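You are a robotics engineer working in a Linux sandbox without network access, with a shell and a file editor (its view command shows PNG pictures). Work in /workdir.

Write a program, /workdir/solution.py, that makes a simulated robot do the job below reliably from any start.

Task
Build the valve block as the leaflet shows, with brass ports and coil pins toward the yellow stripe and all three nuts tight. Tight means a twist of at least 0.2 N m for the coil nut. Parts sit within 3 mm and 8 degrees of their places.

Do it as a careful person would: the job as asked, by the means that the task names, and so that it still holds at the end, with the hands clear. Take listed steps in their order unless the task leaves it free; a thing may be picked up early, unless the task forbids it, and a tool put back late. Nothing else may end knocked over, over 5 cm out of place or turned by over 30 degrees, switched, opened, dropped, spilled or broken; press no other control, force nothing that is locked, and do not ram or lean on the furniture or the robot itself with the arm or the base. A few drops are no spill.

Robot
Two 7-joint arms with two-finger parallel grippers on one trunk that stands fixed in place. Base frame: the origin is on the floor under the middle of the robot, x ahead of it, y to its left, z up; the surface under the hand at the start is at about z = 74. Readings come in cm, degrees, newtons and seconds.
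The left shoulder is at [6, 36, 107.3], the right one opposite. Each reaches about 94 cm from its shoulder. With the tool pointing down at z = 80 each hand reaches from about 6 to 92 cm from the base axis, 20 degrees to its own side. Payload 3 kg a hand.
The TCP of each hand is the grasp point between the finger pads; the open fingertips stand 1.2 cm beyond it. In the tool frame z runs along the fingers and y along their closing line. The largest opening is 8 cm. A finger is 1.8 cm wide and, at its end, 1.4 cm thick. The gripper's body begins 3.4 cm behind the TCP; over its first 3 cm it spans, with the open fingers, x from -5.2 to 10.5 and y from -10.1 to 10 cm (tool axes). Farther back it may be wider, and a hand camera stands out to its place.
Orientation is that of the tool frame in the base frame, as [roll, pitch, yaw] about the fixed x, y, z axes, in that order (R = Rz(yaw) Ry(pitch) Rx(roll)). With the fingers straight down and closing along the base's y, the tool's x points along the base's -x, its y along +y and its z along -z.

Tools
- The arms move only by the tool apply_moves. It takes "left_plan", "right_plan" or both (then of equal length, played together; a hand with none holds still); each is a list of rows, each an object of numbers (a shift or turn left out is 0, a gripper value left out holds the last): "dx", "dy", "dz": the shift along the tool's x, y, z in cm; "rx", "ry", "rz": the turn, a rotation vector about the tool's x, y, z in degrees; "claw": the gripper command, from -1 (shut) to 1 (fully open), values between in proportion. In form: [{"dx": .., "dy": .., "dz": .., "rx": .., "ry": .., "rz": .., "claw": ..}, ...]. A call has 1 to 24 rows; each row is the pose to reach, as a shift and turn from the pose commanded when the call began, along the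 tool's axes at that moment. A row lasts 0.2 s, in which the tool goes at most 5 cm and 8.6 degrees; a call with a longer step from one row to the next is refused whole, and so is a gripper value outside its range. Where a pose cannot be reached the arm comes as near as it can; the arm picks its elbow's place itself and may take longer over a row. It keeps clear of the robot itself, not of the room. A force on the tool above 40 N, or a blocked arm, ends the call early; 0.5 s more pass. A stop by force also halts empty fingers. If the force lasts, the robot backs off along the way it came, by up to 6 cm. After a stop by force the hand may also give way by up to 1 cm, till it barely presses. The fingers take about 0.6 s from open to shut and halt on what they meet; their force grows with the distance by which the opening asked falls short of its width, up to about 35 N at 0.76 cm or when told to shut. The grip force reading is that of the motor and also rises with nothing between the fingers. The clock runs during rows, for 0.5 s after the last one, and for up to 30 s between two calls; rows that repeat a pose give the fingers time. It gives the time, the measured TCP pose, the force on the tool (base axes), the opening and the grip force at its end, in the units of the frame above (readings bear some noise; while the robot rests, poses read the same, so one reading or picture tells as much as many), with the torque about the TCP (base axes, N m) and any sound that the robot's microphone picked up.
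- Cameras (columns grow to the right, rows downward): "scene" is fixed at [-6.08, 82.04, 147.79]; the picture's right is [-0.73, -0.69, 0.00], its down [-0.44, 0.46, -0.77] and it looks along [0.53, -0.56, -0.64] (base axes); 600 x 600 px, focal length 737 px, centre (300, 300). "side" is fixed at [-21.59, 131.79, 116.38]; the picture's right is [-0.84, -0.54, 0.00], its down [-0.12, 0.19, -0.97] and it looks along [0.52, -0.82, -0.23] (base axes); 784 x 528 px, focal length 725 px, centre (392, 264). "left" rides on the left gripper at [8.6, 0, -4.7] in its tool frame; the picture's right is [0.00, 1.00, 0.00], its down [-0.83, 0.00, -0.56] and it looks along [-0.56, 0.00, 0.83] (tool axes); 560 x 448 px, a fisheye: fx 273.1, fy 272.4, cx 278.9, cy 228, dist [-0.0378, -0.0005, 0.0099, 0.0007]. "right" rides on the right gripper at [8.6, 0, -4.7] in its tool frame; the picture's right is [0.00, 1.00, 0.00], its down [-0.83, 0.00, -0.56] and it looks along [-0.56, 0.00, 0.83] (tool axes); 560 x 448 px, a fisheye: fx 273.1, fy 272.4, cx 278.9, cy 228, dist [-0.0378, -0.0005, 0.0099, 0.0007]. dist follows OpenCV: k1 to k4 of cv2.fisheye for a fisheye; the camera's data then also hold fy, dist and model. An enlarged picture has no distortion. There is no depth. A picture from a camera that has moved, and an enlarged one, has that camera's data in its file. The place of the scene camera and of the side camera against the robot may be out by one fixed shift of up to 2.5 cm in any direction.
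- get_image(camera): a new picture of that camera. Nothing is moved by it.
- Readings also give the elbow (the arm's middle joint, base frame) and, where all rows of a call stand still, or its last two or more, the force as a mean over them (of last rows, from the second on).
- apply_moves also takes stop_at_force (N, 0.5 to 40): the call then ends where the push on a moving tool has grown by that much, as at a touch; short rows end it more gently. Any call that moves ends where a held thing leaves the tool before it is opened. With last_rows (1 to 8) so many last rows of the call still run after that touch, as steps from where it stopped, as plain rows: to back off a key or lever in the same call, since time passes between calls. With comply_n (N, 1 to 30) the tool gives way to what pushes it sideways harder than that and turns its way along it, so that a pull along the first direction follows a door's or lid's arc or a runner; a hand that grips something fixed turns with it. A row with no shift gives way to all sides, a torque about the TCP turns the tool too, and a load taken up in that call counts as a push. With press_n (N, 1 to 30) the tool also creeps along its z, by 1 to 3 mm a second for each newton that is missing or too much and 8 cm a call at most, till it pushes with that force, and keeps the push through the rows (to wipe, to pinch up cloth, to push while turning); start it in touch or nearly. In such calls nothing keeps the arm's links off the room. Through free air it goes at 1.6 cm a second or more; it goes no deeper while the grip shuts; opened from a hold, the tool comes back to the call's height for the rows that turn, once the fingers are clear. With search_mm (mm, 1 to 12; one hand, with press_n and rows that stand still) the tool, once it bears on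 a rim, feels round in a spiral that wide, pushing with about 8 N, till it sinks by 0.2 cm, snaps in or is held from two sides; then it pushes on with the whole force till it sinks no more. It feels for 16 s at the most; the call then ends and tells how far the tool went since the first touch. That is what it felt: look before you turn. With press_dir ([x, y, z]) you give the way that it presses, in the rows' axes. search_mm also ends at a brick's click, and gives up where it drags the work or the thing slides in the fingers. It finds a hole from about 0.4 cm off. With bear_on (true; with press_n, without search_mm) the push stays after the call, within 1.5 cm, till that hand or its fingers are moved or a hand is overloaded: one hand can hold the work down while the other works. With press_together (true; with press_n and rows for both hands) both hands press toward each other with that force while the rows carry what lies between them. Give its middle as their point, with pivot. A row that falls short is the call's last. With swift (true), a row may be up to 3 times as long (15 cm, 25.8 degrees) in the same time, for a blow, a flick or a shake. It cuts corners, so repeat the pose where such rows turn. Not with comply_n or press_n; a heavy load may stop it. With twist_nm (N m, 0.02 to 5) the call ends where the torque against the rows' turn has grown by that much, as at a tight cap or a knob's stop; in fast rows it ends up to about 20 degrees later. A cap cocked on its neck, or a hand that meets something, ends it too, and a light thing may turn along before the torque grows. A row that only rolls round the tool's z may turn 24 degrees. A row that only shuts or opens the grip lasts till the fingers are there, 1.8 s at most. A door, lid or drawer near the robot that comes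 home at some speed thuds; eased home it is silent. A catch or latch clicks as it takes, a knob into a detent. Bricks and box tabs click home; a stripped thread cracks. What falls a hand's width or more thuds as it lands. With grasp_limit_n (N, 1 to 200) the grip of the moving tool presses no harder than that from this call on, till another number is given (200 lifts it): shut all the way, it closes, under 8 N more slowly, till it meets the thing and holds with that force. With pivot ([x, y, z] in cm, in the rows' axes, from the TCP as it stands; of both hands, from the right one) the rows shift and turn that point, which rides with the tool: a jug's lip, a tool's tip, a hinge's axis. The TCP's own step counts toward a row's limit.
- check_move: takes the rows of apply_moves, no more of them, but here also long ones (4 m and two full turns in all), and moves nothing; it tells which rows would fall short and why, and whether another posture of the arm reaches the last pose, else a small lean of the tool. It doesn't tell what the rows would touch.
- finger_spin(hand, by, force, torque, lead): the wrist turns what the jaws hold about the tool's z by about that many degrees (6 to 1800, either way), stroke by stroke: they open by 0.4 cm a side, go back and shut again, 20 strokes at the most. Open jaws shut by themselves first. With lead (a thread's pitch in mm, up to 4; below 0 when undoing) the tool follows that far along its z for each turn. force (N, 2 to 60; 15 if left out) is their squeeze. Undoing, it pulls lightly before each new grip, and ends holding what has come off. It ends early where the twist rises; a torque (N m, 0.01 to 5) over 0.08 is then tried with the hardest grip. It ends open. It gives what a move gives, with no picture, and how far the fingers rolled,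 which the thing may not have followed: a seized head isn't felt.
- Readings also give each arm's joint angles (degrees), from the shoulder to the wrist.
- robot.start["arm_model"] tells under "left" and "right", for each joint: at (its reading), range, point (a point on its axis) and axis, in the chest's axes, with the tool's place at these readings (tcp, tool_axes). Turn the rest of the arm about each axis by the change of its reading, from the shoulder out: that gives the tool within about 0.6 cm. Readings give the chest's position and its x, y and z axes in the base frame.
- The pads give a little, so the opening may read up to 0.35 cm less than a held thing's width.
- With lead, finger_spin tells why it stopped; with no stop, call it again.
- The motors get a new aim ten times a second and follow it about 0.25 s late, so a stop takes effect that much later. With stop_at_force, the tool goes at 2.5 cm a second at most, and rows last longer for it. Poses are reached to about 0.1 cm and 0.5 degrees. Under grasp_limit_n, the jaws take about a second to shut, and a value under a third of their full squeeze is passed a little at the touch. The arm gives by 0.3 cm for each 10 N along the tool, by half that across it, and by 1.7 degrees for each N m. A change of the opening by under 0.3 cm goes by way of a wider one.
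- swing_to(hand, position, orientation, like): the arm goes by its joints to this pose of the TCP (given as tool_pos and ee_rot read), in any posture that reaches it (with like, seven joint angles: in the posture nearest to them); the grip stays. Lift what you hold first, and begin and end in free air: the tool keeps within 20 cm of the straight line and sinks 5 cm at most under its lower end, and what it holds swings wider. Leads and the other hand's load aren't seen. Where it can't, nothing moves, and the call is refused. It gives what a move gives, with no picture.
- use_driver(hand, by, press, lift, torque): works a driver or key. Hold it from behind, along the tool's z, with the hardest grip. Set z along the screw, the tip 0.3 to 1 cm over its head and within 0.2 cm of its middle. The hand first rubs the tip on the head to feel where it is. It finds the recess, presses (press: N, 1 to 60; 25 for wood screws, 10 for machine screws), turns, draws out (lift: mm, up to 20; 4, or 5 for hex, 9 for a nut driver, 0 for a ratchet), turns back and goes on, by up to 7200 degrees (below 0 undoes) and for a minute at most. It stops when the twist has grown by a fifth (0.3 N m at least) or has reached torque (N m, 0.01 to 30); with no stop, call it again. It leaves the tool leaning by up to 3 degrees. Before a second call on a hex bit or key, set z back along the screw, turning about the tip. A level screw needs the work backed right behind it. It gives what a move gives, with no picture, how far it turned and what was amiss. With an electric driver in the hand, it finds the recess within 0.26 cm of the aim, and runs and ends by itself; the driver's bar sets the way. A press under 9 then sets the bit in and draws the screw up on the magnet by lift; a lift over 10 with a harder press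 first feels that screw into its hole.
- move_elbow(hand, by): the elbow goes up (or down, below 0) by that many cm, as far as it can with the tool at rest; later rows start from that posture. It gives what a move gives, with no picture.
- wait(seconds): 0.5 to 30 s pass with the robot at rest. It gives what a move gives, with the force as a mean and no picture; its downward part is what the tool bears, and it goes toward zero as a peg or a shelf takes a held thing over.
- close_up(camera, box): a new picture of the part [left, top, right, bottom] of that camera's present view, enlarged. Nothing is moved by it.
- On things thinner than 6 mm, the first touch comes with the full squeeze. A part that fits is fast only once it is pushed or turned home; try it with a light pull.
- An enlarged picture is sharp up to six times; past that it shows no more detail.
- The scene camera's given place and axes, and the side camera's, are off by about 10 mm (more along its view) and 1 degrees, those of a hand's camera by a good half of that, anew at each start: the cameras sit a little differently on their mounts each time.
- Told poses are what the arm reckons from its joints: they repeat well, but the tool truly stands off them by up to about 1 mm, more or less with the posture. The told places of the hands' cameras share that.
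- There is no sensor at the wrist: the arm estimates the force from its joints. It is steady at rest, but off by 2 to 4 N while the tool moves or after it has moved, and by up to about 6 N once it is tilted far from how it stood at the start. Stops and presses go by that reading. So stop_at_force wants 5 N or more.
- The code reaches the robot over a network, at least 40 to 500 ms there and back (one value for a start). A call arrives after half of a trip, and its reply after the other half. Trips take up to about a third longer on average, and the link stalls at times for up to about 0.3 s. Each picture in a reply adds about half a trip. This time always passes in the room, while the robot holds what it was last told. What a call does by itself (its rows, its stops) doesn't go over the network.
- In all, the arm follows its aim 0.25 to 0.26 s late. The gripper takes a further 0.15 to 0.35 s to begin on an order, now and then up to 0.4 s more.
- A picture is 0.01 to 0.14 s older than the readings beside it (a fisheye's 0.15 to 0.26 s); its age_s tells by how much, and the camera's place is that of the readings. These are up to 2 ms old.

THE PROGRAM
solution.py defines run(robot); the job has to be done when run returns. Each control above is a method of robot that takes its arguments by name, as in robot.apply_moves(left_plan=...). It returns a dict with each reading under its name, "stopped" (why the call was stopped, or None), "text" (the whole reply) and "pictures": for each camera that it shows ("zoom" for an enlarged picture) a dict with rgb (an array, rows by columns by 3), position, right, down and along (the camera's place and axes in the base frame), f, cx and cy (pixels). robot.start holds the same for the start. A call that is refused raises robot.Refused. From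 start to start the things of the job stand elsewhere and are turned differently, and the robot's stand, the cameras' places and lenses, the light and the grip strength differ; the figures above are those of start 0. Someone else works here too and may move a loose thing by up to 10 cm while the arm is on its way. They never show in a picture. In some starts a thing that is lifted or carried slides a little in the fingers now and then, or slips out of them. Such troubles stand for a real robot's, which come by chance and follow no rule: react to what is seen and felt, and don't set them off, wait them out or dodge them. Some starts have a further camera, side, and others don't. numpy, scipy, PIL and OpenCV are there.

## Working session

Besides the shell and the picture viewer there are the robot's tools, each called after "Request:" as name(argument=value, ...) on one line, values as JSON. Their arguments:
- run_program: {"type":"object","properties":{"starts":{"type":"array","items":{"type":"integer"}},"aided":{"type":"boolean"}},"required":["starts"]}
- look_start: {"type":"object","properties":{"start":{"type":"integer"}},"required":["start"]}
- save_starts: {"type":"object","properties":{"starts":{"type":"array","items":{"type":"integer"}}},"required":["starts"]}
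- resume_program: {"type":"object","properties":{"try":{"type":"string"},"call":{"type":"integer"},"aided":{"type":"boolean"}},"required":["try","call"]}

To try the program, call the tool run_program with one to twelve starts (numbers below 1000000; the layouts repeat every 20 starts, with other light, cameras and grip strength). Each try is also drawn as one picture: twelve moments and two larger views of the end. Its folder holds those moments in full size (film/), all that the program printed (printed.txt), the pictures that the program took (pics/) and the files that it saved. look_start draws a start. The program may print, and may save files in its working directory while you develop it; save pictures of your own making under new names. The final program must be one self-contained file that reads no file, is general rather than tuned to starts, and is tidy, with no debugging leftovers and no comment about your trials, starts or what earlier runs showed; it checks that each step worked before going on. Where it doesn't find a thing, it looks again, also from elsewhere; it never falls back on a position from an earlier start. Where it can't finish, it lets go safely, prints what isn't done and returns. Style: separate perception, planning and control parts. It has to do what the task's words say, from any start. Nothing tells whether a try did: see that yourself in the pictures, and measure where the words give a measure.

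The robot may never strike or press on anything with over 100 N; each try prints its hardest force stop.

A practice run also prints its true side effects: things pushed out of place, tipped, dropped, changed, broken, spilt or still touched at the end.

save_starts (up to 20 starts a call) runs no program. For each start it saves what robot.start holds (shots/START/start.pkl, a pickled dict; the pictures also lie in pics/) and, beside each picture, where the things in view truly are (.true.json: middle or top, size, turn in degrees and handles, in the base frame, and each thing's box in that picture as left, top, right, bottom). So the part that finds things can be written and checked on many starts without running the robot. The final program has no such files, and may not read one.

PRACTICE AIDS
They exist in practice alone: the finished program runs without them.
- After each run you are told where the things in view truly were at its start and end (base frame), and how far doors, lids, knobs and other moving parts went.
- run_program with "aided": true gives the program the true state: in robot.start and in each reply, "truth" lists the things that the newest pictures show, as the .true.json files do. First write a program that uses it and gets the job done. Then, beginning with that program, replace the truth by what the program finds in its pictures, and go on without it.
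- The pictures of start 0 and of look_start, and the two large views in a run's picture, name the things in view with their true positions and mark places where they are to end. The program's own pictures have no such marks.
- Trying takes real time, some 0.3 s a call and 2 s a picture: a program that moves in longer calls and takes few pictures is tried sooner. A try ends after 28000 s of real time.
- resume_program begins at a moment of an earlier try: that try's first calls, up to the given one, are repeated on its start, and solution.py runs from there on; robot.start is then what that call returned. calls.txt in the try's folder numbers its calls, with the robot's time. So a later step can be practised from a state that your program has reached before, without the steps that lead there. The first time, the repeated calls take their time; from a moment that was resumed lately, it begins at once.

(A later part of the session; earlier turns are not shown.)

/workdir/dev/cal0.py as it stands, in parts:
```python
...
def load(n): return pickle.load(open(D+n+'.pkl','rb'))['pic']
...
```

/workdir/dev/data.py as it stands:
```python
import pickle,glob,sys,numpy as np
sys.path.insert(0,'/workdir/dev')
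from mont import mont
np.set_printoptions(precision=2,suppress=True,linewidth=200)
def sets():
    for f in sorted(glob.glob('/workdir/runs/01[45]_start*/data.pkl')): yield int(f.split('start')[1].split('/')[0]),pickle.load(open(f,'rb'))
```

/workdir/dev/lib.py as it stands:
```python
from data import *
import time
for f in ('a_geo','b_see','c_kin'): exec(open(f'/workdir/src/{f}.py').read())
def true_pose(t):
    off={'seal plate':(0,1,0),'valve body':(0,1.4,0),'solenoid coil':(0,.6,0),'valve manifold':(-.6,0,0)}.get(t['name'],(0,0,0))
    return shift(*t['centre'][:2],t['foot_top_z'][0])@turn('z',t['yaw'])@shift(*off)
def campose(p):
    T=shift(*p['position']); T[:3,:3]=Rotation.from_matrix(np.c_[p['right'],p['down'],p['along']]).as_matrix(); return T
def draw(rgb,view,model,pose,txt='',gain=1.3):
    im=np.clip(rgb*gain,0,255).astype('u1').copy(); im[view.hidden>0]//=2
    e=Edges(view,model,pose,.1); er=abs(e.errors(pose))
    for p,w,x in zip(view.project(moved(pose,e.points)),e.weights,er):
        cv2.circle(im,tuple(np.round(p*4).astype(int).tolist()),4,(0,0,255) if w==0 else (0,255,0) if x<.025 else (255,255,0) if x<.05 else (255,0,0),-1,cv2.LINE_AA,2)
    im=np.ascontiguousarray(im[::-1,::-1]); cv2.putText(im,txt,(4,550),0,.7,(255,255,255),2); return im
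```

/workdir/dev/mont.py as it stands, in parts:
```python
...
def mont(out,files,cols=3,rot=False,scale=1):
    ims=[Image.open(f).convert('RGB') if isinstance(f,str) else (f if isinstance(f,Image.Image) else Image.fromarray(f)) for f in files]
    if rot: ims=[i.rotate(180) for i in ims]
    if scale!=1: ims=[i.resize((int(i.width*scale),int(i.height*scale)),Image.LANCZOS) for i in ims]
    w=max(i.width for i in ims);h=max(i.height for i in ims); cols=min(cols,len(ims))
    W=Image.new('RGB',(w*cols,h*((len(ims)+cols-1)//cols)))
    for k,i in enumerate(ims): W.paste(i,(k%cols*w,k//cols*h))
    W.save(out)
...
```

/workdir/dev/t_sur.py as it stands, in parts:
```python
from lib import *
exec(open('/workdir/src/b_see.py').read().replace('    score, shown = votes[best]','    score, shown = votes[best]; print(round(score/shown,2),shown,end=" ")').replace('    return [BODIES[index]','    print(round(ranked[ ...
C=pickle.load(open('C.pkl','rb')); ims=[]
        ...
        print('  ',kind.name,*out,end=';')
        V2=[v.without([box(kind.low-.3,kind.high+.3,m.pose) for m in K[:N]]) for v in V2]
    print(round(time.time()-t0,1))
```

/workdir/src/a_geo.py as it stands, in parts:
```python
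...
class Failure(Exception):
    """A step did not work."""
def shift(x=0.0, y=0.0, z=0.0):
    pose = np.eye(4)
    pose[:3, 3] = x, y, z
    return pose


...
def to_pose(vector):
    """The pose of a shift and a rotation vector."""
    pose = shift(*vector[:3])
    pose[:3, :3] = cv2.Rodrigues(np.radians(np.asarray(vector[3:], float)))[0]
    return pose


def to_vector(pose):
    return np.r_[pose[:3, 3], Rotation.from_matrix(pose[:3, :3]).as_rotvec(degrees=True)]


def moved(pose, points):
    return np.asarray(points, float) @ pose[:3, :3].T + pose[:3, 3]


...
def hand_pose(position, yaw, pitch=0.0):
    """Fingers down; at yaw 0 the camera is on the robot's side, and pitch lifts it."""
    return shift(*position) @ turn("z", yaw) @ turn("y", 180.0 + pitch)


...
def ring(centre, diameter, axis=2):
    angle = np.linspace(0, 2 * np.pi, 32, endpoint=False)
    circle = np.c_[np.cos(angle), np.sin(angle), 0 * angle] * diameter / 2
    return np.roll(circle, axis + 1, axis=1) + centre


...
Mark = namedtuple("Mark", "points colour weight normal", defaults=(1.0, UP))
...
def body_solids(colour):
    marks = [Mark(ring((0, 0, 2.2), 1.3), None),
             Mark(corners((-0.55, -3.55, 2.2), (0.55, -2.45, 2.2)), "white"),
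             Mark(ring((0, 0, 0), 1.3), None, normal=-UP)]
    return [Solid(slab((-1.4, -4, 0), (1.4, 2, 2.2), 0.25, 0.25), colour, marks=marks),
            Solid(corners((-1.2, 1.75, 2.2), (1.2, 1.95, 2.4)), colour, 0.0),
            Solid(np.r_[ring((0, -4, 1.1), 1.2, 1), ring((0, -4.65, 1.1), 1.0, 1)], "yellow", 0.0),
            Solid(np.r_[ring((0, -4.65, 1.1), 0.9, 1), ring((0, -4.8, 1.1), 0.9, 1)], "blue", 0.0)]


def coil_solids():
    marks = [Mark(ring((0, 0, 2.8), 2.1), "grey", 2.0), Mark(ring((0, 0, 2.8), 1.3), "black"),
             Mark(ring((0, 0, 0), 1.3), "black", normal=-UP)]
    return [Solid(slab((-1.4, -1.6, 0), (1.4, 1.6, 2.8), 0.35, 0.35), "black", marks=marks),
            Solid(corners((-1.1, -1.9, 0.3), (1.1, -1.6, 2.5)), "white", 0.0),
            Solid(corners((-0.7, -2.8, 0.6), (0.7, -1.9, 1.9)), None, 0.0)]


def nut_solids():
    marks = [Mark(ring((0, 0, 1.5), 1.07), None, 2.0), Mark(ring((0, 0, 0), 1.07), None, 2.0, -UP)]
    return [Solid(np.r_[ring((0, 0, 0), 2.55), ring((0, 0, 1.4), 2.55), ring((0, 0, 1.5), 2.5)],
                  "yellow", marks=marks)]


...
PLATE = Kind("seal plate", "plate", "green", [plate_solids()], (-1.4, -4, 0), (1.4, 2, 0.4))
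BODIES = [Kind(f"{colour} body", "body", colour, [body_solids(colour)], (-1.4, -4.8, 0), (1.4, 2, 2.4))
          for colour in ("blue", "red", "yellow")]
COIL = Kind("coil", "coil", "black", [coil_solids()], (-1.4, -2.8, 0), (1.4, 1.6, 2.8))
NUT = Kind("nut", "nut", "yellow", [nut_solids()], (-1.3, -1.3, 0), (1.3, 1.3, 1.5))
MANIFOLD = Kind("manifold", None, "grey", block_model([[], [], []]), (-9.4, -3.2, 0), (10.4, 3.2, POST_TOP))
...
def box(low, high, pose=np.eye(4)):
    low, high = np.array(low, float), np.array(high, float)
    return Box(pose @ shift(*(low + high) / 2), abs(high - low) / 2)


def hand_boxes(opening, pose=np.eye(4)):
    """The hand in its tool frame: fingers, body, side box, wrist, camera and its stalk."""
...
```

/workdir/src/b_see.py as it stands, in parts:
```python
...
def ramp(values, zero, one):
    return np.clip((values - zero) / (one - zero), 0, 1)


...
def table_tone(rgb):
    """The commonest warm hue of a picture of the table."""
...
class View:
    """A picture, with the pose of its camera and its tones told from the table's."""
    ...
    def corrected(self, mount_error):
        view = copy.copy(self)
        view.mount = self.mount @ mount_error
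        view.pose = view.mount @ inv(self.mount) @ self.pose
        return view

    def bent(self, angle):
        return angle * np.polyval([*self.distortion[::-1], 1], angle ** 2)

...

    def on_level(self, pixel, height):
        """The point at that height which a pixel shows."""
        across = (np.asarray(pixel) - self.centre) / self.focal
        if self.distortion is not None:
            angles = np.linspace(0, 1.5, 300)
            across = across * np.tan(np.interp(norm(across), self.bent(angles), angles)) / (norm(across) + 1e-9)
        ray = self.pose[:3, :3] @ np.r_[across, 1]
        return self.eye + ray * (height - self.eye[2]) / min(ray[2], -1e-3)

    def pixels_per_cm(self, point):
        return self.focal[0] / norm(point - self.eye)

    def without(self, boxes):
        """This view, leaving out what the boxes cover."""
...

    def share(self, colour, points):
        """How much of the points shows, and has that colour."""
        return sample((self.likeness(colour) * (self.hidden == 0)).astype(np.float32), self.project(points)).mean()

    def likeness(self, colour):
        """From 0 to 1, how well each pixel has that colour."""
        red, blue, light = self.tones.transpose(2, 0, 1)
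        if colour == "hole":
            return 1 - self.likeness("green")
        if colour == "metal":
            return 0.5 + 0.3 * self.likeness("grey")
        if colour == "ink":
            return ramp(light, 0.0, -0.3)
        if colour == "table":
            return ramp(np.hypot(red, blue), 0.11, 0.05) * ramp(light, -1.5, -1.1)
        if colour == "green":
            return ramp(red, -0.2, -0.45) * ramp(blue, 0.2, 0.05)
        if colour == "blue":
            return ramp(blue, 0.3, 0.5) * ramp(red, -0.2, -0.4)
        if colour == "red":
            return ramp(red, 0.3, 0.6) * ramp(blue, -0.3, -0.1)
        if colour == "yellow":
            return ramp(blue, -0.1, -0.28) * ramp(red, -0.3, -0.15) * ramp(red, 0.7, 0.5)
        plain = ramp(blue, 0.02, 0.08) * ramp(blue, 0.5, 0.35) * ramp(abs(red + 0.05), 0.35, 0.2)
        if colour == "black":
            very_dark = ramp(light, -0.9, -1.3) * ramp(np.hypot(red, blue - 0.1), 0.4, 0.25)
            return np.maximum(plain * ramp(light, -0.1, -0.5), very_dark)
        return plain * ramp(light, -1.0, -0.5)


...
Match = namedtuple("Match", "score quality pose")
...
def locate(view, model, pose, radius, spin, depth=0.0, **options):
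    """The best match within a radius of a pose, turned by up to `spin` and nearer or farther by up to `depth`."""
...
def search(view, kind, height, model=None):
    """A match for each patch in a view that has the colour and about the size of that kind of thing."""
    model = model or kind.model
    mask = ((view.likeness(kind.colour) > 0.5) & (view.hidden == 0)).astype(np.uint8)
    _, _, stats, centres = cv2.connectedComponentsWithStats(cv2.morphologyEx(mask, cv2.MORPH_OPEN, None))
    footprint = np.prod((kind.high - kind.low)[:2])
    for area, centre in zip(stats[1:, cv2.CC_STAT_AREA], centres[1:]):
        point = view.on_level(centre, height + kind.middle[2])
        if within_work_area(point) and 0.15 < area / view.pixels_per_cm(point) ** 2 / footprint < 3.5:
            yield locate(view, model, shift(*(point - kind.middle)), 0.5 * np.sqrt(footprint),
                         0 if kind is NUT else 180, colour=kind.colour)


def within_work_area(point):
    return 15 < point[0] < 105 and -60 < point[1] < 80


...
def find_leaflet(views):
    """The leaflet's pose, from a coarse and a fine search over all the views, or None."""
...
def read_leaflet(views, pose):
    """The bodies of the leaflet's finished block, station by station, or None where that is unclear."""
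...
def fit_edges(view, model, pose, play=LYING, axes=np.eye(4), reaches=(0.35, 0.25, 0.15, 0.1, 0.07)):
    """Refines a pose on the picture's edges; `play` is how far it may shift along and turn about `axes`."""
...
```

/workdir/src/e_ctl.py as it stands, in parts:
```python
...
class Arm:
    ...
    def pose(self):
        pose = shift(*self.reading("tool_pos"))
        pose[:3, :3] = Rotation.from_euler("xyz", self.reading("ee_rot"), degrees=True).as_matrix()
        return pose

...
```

View /workdir/view/a.png

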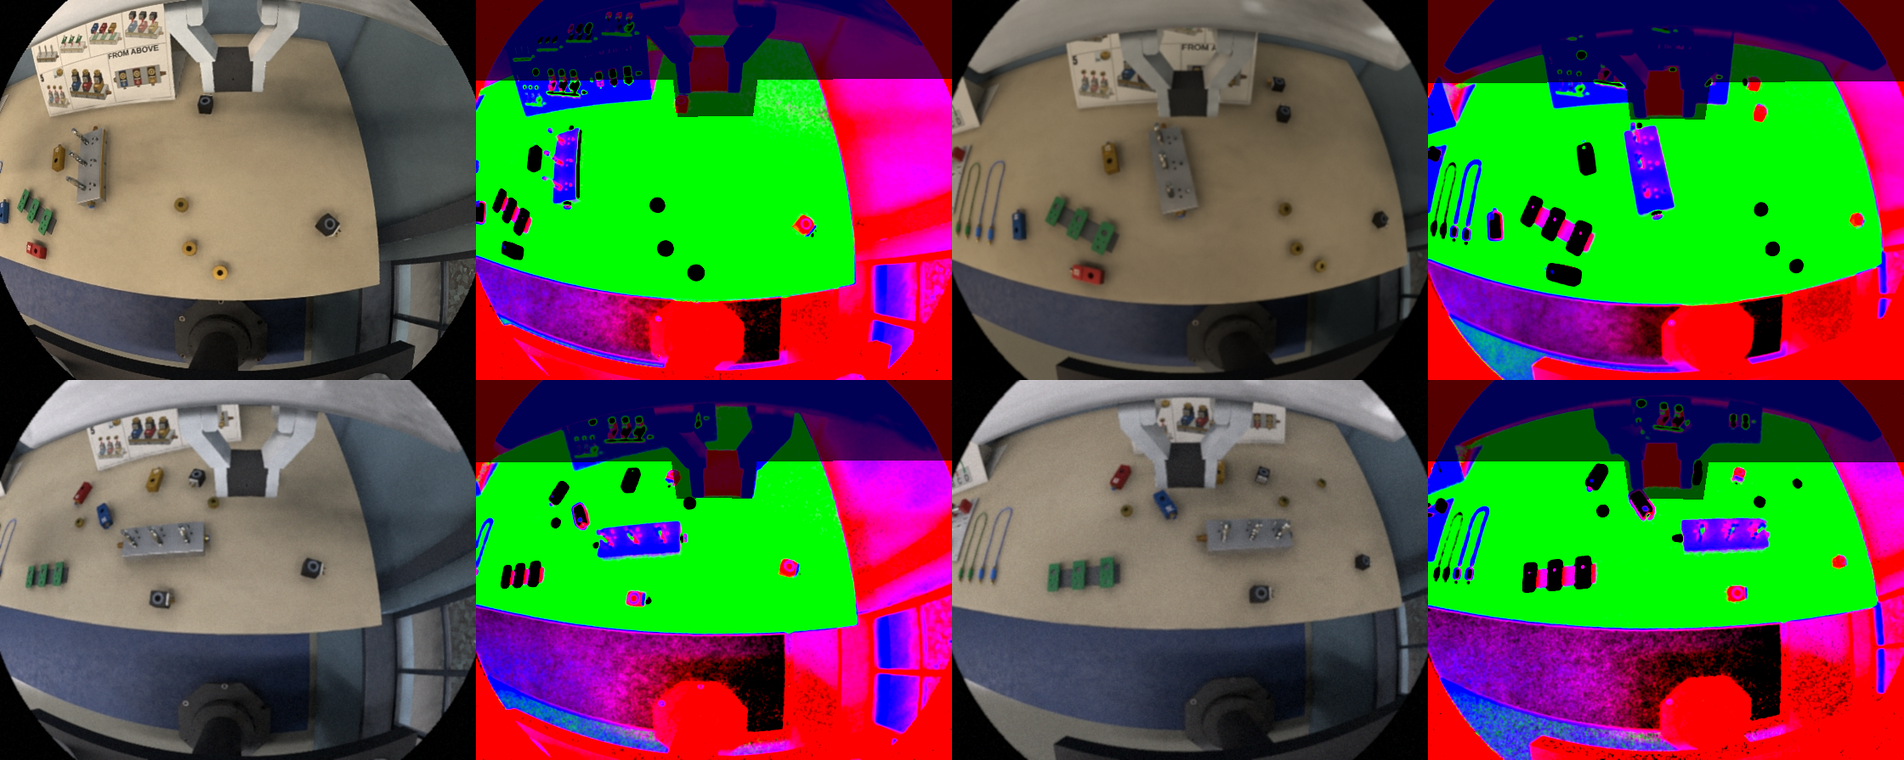

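```bash
cd /workdir && python3 - <<'E'
s=open('src/b_see.py').read()
a=s.index('    def on_level'); b=s.index('    def pixels_per_cm')
s=s[:a]+'''    def rays(self, pixels):
        across = (np.asarray(pixels) - self.centre) / self.focal
        if self.distortion is not None:
            angles, radius = np.linspace(0, 1.5, 300), norm(across, axis=-1, keepdims=True) + 1e-9
            across = across / radius * np.tan(np.interp(radius, self.bent(angles), angles))
        return np.insert(across, 2, 1, axis=-1) @ self.pose[:3, :3].T

    def on_level(self, pixel, height):
        """The point at that height which a pixel shows."""
        ray = self.rays(pixel)
        return self.eye + ray * (height - self.eye[2]) / min(ray[2], -1e-3)

'''+s[b:]
a=s.index('        view = copy.copy(self)\n        view.hidden'); b=s.index('    def share')
s=s[:a]+'''        height, width = self.hidden.shape
        rays = self.rays(np.dstack(np.meshgrid(np.arange(0.5, width, 2), np.arange(0.5, height, 2))))
        covered = np.zeros(rays.shape[:2], np.uint8)
        for item in boxes:
            eye, half = moved(inv(item.pose), self.eye), item.half + item.radius + 0.1
            local = np.moveaxis(rays @ item.pose[:3, :3], -1, 0) + 1e-12
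            middle, spread = -eye[:, None, None] / local, half[:, None, None] / abs(local)
            covered |= np.maximum((middle - spread).max(0), 0) < (middle + spread).min(0)
        view = copy.copy(self)
        view.hidden = self.hidden | cv2.resize(covered, (width, height), interpolation=cv2.INTER_NEAREST)
        return view

    def table_outline(self):
        _, labels, stats, _ = cv2.connectedComponentsWithStats((self.likeness("table") > 0.5).astype(np.uint8))
        if len(stats) < 2:
            raise Failure("the table is out of sight")
        return cv2.convexHull(cv2.findNonZero((labels == 1 + stats[1:, cv2.CC_STAT_AREA].argmax()).astype(np.uint8)))

'''+s[b:]
s=s.replace('''    footprint = np.prod((kind.high - kind.low)[:2])
''','''    footprint, table = np.prod((kind.high - kind.low)[:2]), view.table_outline()
''').replace('''        if within_work_area(point) and 0.15 <''','''        on_table = within_work_area(point) and cv2.pointPolygonTest(table, centre, False) > 0
        if on_table and 0.15 <''')
s=s.replace("ramp(np.hypot(red, blue), 0.11, 0.05)","ramp(np.hypot(red, blue), 0.1, 0.04)")
open('src/b_see.py','w').write(s)
s=open('dev/t_sur.py').read()
s=s.replace("V2=[v.without([box(kind.low-.3,kind.high+.3,m.pose) for m in K[:N]]) for v in V2]","V2=[v.without([box((-10,-3.4,0),(10.6,3.4,2.9),m.pose) if kind is MANIFOLD else box((-3.2,-4,-1.4),(3.2,2,.4),m.pose) if kind is PLATE else box(kind.low-.2,kind.high+.2,m.pose) for m in K[:N]]) for v in V2]")
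s=s.replace("    LB=[box","    V3=[v.corrected(C[s,x['side']][0]) for v,x in zip(V,X)]; m=Match(0,0,find_leaflet(V3)); o=read_leaflet(V3,m.pose); print(to_vector(inv(L[0])@m.pose)[[0,1,5]] if L else m.pose[:2,3],o and [k.colour for k in o])\n    LB=[box")
open('dev/t_sur.py','w').write(s)
E
cd dev; python3 t_sur.py
```

```text
25 hue diff 0.003 0.92 245.375 0.4 3  leaflet 0 [0.87 0.59 1.  ] ['blue', 'red', 'yellow'] 2.0
0.94 243.59375 0.61 3[0.35 0.3  1.  ] ['blue', 'red', 'yellow']
   manifold 0.78:0.7/2 0.06@54,69;   seal plate 0.73:0.3/-1 0.71:0.1/-1 0.70:0.1/-1 0.10@47,81;   blue body 0.57:0.3/-1 0.00@44,76;   red body 0.71:0.1/-2;   yellow body 0.81:0.1/2 0.08@69,9;   coil 0.74:0.0/2 0.74:0.1/1 0.70:0.3/3;   nut 0.85:0.1/-137 0.68:0.2/-122 0.62:0.2/-89;19.1
21 hue diff 0.007 0.91 284.0625 0.41 3  leaflet 0 [-0.6   0.17  0.  ] ['blue', 'red', 'yellow'] 2.1
0.94 288.15625 0.5 3[ 0.4  -0.48  1.  ] ['blue', 'red', 'yellow']
   manifold 0.87:0.5/-1 0.06@45,70;   seal plate 0.72:0.1/-1 0.72:0.1/-1 0.70:0.0/-1 0.11@37,82;   blue body 0.55:0.0/-2 0.00@34,70;   red body 0.72:0.1/1;   yellow body 0.81:0.3/2 0.13@44,7;   coil 0.78:0.2/-0 0.72:0.4/6 0.58:0.1/1 0.41@83,3;   nut 0.82:0.2/-12 0.78:0.1/151 0.67:0.3/-73;20.7
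22 hue diff 0.002 0.84 249.96875 0.15 2  leaflet 0 [ 0.05  0.95 -1.  ] ['blue', 'red', 'yellow'] 2.0
0.9 251.0 0.39 2[0.06 0.3  0.  ] ['blue', 'red', 'yellow']
   manifold 0.77:0.3/-0 0.11@86,9;   seal plate 0.68:0.2/0 0.64:0.2/0 0.63:0.2/0;   blue body 0.48:0.3/1;   red body 0.66:0.2/1;   yellow body 0.78:1.0/2 0.00@40,-4;   coil 0.69:0.2/-0 0.66:0.9/3 0.66:0.6/-2 0.45@91,8;   nut 0.91:0.3/178 0.81:0.5/-137 0.74:0.4/-68;18.4
26 hue diff 0.013 0.93 273.23046875 0.55 3  leaflet 0 [ 0.98 -0.17 -1.  ] ['blue', 'red', 'yellow'] 1.9
0.95 279.875 0.51 3[-0.06 -0.34 -1.  ] ['blue', 'red', 'yellow']
   manifold 0.66:0.6/179 0.15@50,61;   seal plate 0.70:0.0/0 0.69:0.1/0 0.67:0.2/0 0.00@39,78;   blue body 0.58:0.1/2 0.00@39,65;   red body 0.65:0.6/2;   yellow body 0.81:0.3/0 0.00@40,9;   coil 0.75:0.4/0 0.71:0.3/0 0.66:0.4/0;   nut 0.85:0.4/73 0.79:0.2/163 0.77:0.2/-164;20.2
29 hue diff 0.008 0.93 267.15625 0.18 3  leaflet 0 [0.86 0.59 0.  ] ['blue', 'red', 'yellow'] 2.0
0.96 268.84375 0.52 3[ 0.26 -0.33 -1.  ] ['blue', 'red', 'yellow']
   manifold 0.75:0.4/-1 0.21@77,11;   seal plate 0.72:0.3/-1 0.71:0.2/-1 0.70:0.3/-1 0.05@38,77;   blue body 0.54:0.4/-2 0.00@34,60;   red body 0.70:0.3/-1;   yellow body 0.79:0.2/-1 0.00@37,-20;   coil 0.81:0.2/2 0.72:0.2/-4 0.72:0.3/1 0.19@81,9;   nut 0.79:0.2/-131 0.73:0.1/-104 0.67:0.3/-107;20.4
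32 hue diff 0.003 0.96 261.625 0.48 3  leaflet 0 [-0.11 -0.   -2.  ] ['blue', 'red', 'yellow'] 2.0
0.97 259.75 0.56 3[-0.16 -0.32 -1.  ] ['blue', 'red', 'yellow']
   manifold 0.78:0.9/-2 0.17@51,63;   seal plate 0.74:0.3/-0 0.73:0.1/-0 0.71:0.1/-0 0.09@42,77;   blue body 0.66:0.2/1 0.00@39,60;   red body 0.73:0.2/-1;   yellow body 0.81:0.2/-1 0.00@34,-36;   coil 0.74:0.3/2 0.70:0.1/1 0.70:0.2/-2;   nut 0.92:0.1/-57 0.78:0.1/120 0.73:0.2/110;19.4
33 hue diff 0.0 0.73 175.869140625 0.14 2  leaflet 0 [90.02 12.  ] None 1.7
0.87 177.935546875 0.48 1[89.37 13.  ] ['blue', 'red', 'yellow']
   manifold 0.67:1.1/-1 0.52:1.7/-1;   seal plate 0.66:0.3/-3 0.65:0.1/1 0.62:0.0/1 0.08@56,78;   blue body 0.40:0.2/-1;   red body 0.50:0.3/1;   yellow body 0.70:0.1/-1 0.00@68,33;   coil 0.69:0.2/-2 0.68:0.2/0 0.59:0.3/-4;   nut 0.54:0.3/145 0.53:0.1/-171 0.41:0.3/-18;17.1
35 hue diff 0.006 0.89 299.5625 0.51 3  leaflet 0 [0.21 0.57 0.  ] ['blue', 'red', 'yellow'] 2.0
0.97 299.6875 0.65 3[0.18 0.25 0.  ] ['blue', 'red', 'yellow']
   manifold 0.86:0.6/1 0.31@97,87;   seal plate 0.74:0.1/0 0.74:0.1/0 0.74:0.0/0 0.11@37,81;   blue body 0.61:0.1/0 0.00@34,76;   red body 0.67:0.3/0;   yellow body 0.78:0.4/-0 0.05@59,-1;   coil 0.76:0.0/3 0.70:0.0/-0 0.68:0.1/-1 0.34@83,-5;   nut 0.89:0.2/170 0.83:0.1/-53 0.68:0.3/-89;19.4
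37 hue diff 0.009 0.89 243.0625 0.44 3  leaflet 0 [ 0.23 -0.61  1.  ] ['blue', 'red', 'yellow'] 2.3
0.93 240.203125 0.47 3[ 0.26 -0.28 -2.  ] ['blue', 'red', 'yellow']
   manifold 0.72:0.3/-1 0.29@77,-16;   seal plate 0.70:0.3/-2 0.68:0.2/-2 0.67:0.2/-2 0.10@48,81;   blue body 0.45:0.6/-5;   red body 0.66:0.4/-1;   yellow body 0.81:0.5/1 0.00@44,15;   coil 0.77:0.1/2 0.76:0.2/3 0.74:0.2/-2;   nut 0.81:0.2/-140 0.71:0.3/86 0.71:0.2/-81;20.4
```

```bash
cd /workdir/dev && cat > t_part.py <<'E'
from lib import *
C=pickle.load(open('C.pkl','rb')); ims=[]
def toolpose(r,h):
    T=shift(*r[h+'_tool_pos']); T[:3,:3]=Rotation.from_euler('xyz',r[h+'_ee_rot'],degrees=True).as_matrix(); return T
for s,d in sets():
    print(s,end=' ')
    for x in d['D']:
        K={'seal plate':[PLATE],'valve body':BODIES,'solenoid coil':[COIL],'coil nut':[NUT]}.get(x['tag'])
        if not K: continue
        h=x['side']; mount=inv(toolpose(d['start'],h))@campose(d['start']['pictures'][h])
        v=View(x['pic'],x['tool']@mount,C[s,h][1]).corrected(C[s,h][0]).without(hand_boxes(x['width'],x['tool'])[:7]); T=true_pose(x['t'])
        m,k=max([(locate(v,k.model,T,2.5,0 if k is NUT else 180,colour=k.colour),k) for k in K],key=lambda a:a[0].quality)
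        try: f=fit_edges(v,k.model,m.pose,LYING if k is not NUT else (1,1,.02,0,0,0))
        except Failure: print('FAIL',m.quality); continue
        e=to_vector(inv(T)@f.pose); print(f'{k.name[:5]} {m.quality:.2f} {f.agreement:.2f} {e[0]:.2f},{e[1]:.2f},{e[5]:.1f}',end=' | ')
        ims.append((f.agreement,draw(x['pic']['rgb'],v,k.model,f.pose,f'{s}')[100:460,100:460]))
    print()
ims.sort(key=lambda a:a[0]); mont('/workdir/view/a.png',[i[1] for i in ims[:10]],5)
E
python3 t_part.py
```

```text
25 seal  0.82 0.90 0.04,0.03,0.1 | blue  0.81 0.78 0.04,-0.06,-0.3 | red b 0.88 0.78 0.01,0.01,-0.1 | yello 0.84 0.85 -0.02,0.05,0.2 | coil 0.75 0.84 -0.12,-0.06,0.7 | nut 0.76 0.80 -0.02,0.06,0.0 | 
21 seal  0.83 1.00 -0.04,0.02,-0.2 | blue  0.80 0.81 -0.04,-0.09,-0.1 | red b 0.77 0.83 0.06,0.06,0.5 | yello 0.86 0.77 0.09,-0.03,-0.2 | coil 0.84 0.78 -0.05,0.07,0.5 | nut 0.79 0.79 -0.04,0.05,0.0 | 
22 seal  0.83 0.87 0.01,0.14,-0.4 | blue  0.77 0.82 -0.09,-0.22,0.4 | red b 0.87 0.90 -0.08,-0.09,0.1 | yello 0.89 0.77 -0.07,-0.26,-0.5 | coil 0.73 0.78 0.03,0.13,0.6 | nut 0.77 0.79 0.09,-0.05,-0.0 | 
26 seal  0.83 0.92 0.09,-0.03,0.1 | red b 0.87 0.83 -0.05,0.04,-0.4 | yello 0.84 0.83 -0.07,0.06,-0.8 | coil 0.67 0.84 -0.12,-0.01,0.2 | nut 0.79 0.79 0.09,0.11,0.0 | 
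29 blue  0.84 0.79 0.01,0.09,-0.6 | red b 0.81 0.84 0.04,-0.00,-0.0 | yello 0.82 0.83 -0.00,0.04,-0.2 | coil 0.75 0.86 0.19,-0.24,0.2 | nut 0.77 0.80 -0.05,-0.17,0.0 | 
32 seal  0.84 1.00 -0.00,-0.07,-0.4 | blue  0.77 0.81 -0.01,0.05,-0.2 | red b 0.86 0.77 0.09,-0.05,-0.4 | coil 0.81 0.80 0.02,0.03,-0.5 | nut 0.78 0.78 0.01,0.04,0.0 | 
33 seal  0.83 0.85 0.03,0.02,0.3 | blue  0.80 0.90 -0.01,-0.03,-0.4 | red b 0.80 0.83 0.08,0.06,0.6 | yello 0.88 0.84 -0.01,0.02,0.8 | coil 0.75 0.89 -0.09,-0.08,0.1 | nut 0.77 0.78 -0.03,0.01,0.0 | 
35 red b 0.89 0.74 0.01,-0.08,-0.2 | yello 0.81 0.78 -0.14,0.02,-0.2 | coil 0.81 0.80 0.78,0.52,1.2 | nut 0.76 0.79 0.01,-0.00,0.0 | 
37 seal  0.83 0.93 -0.04,0.10,-0.5 | blue  0.79 0.94 -0.12,0.00,-0.7 | yello 0.81 0.91 0.14,0.09,-1.1 | coil 0.77 0.86 0.02,0.09,-1.2 | nut 0.78 0.80 0.02,-0.05,0.0 | 
```

View /workdir/view/a.png

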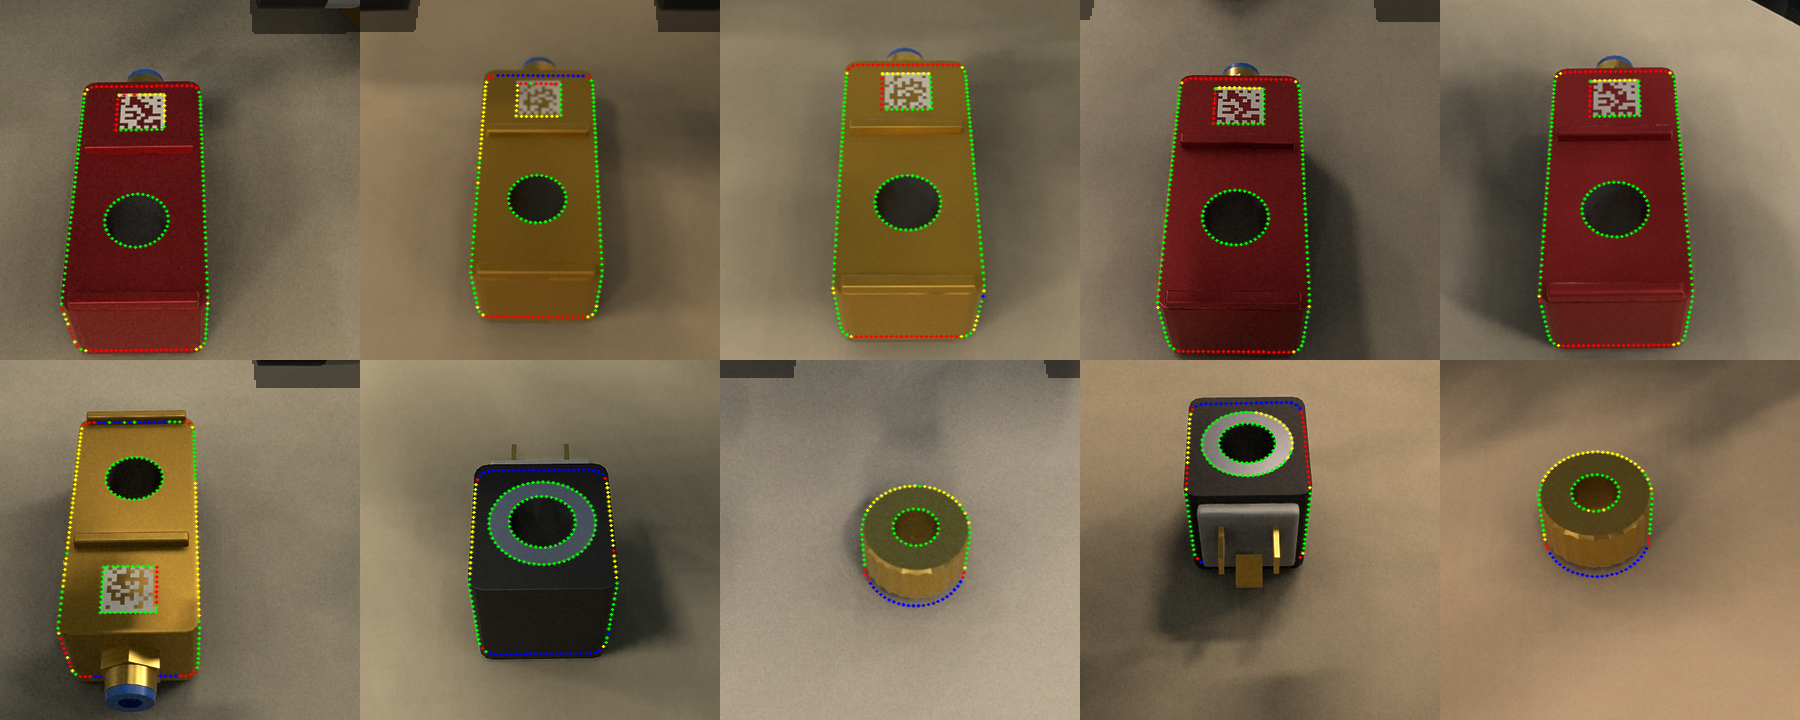

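```bash
cd /workdir && python3 - <<'E'
s=open('src/a_geo.py').read()
s=s.replace('2.2), 0.25, 0.25)','2.2), 0.25)').replace('2.8), 0.35, 0.35)','2.8), 0.35)')
s=s.replace('ring((0, 0, 0), 2.55), ring((0, 0, 1.4), 2.55), ring((0, 0, 1.5), 2.5)','ring((0, 0, 0), 2.0), ring((0, 0, 0.3), 2.55), ring((0, 0, 1.5), 2.52)')
s=s.replace('Mark(ring((0, 0, 2.2), 1.3), None),','Mark(ring((0, 0, 2.2), 1.3), None, 2.0),').replace('(0.55, -2.45, 2.2)), "white")','(0.55, -2.45, 2.2)), "white", 0.5)')
open('src/a_geo.py','w').write(s)
E
cd dev; python3 t_part.py
cat > t_held.py <<'E'
from lib import *
c=np.load('cal0.npy'); E=to_pose(np.r_[c[:3],np.degrees(c[3:6])]); st=pickle.load(open('../shots/0/start.pkl','rb')); ims=[]
def toolpose(r,h):
    T=shift(*r[h+'_tool_pos']); T[:3,:3]=Rotation.from_euler('xyz',r[h+'_ee_rot'],degrees=True).as_matrix(); return T
mount=inv(toolpose(st,'left'))@campose(st['pictures']['left']); hue=table_tone(st['pictures']['left']['rgb'])
for f,k,gy,gz in (('004_start0/plate',PLATE,-3.2,1.1),('004_start0/body',BODIES[0],-1,2.3),('004_start0/coil',COIL,0,2.2),('006_start0/nut',NUT,0,1.5)):
    for t in('held','hover'):
        x=pickle.load(open(f'../runs/{f}_{t}.pkl','rb')); T=toolpose(x['read'],'left')
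        v=View(x['pic'],T@mount,hue).corrected(E).without(hand_boxes(3.05,T)[:7])
        P=T@inv(hand_pose((0,gy,gz),90))
        m=locate(v,k.model,P,1,0); f2=fit_edges(v,k.model,m.pose,(1,.1,.3,0,3,0),T)
        print(k.name,round(m.quality,2),round(f2.agreement,2),to_vector(inv(P)@f2.pose)); ims.append(draw(x['pic']['rgb'],v,k.model,f2.pose))
mont('/workdir/view/a.png',ims,4,scale=.85)
E
python3 t_held.py
```

```text
25 seal  0.82 0.90 0.04,0.03,0.1 | blue  0.76 0.95 0.03,-0.08,-0.4 | red b 0.84 0.96 0.01,-0.01,-0.3 | yello 0.81 0.97 -0.02,0.06,0.3 | coil 0.71 1.00 -0.11,-0.06,0.5 | nut 0.82 0.94 -0.02,0.05,0.0 | 
21 seal  0.83 1.00 -0.04,0.02,-0.2 | blue  0.77 0.95 -0.04,-0.09,-0.1 | red b 0.74 0.96 0.05,0.06,0.4 | yello 0.82 0.97 0.09,-0.05,-0.2 | coil 0.78 0.97 -0.05,0.06,0.6 | nut 0.83 0.98 -0.04,0.04,0.0 | 
22 seal  0.83 0.87 0.01,0.14,-0.4 | blue  0.72 0.94 -0.09,-0.24,0.2 | red b 0.82 0.68 -0.08,-0.12,-0.5 | yello 0.87 0.98 -0.07,-0.28,-0.3 | coil 0.70 1.00 0.04,0.12,0.0 | nut 0.83 0.93 0.09,-0.06,-0.0 | 
26 seal  0.83 0.92 0.09,-0.03,0.1 | red b 0.83 0.92 -0.05,0.02,-0.7 | yello 0.82 0.94 -0.08,0.07,-0.9 | coil 0.65 0.95 -0.13,-0.01,0.8 | nut 0.86 0.97 0.09,0.11,0.0 | 
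29 blue  0.77 0.95 0.01,0.07,-0.9 | red b 0.78 0.97 0.04,-0.00,-0.1 | yello 0.80 0.97 -0.00,0.05,-0.1 | coil 0.70 1.00 0.19,-0.23,0.6 | nut 0.85 0.99 -0.04,-0.16,0.0 | 
32 seal  0.84 1.00 -0.00,-0.07,-0.4 | blue  0.73 0.95 -0.00,0.06,-0.2 | red b 0.81 0.97 0.08,-0.06,-0.6 | coil 0.75 1.00 0.02,0.02,-0.5 | nut 0.83 0.86 0.01,0.03,0.0 | 
33 seal  0.83 0.85 0.03,0.02,0.3 | blue  0.73 0.71 -0.02,-0.06,-1.1 | red b 0.77 0.70 0.06,0.04,0.7 | yello 0.81 0.77 -0.00,-0.02,0.1 | coil 0.73 1.00 -0.09,-0.08,0.3 | nut 0.85 0.88 -0.03,-0.01,0.0 | 
35 red b 0.84 0.94 -0.00,-0.09,-0.4 | yello 0.79 0.97 -0.13,0.03,0.1 | coil 0.76 1.00 0.78,0.51,1.0 | nut 0.84 0.91 0.01,-0.02,0.0 | 
37 seal  0.83 0.93 -0.04,0.10,-0.5 | blue  0.77 0.71 -0.12,0.00,-1.2 | yello 0.77 0.84 0.13,0.06,-0.7 | coil 0.71 1.00 0.02,0.09,-0.9 | nut 0.83 0.96 0.02,-0.04,0.0 | 
seal plate 0.69 0.89 [ 0.04  0.39 -0.21  0.28 -0.   -0.  ]
seal plate 0.7 0.9 [ 0.07  0.33 -0.17 -0.38  0.   -0.  ]
blue body 0.0 0.51 [-0.02 -0.04 -0.17 -2.09  0.    0.  ]
blue body 0.0 0.22 [ 0.02  0.37  0.14  0.93 -0.    0.  ]
coil 0.53 0.86 [ 0.02  0.04 -0.    1.01  0.    0.  ]
coil 0.47 0.85 [ 0.03  0.11 -0.03  1.34 -0.   -0.  ]
nut 0.7 0.97 [ 0.04  0.2  -0.21 -0.14 -0.   -0.  ]
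nut 0.68 0.94 [ 0.03  0.15 -0.21 -0.53 -0.    0.  ]
```

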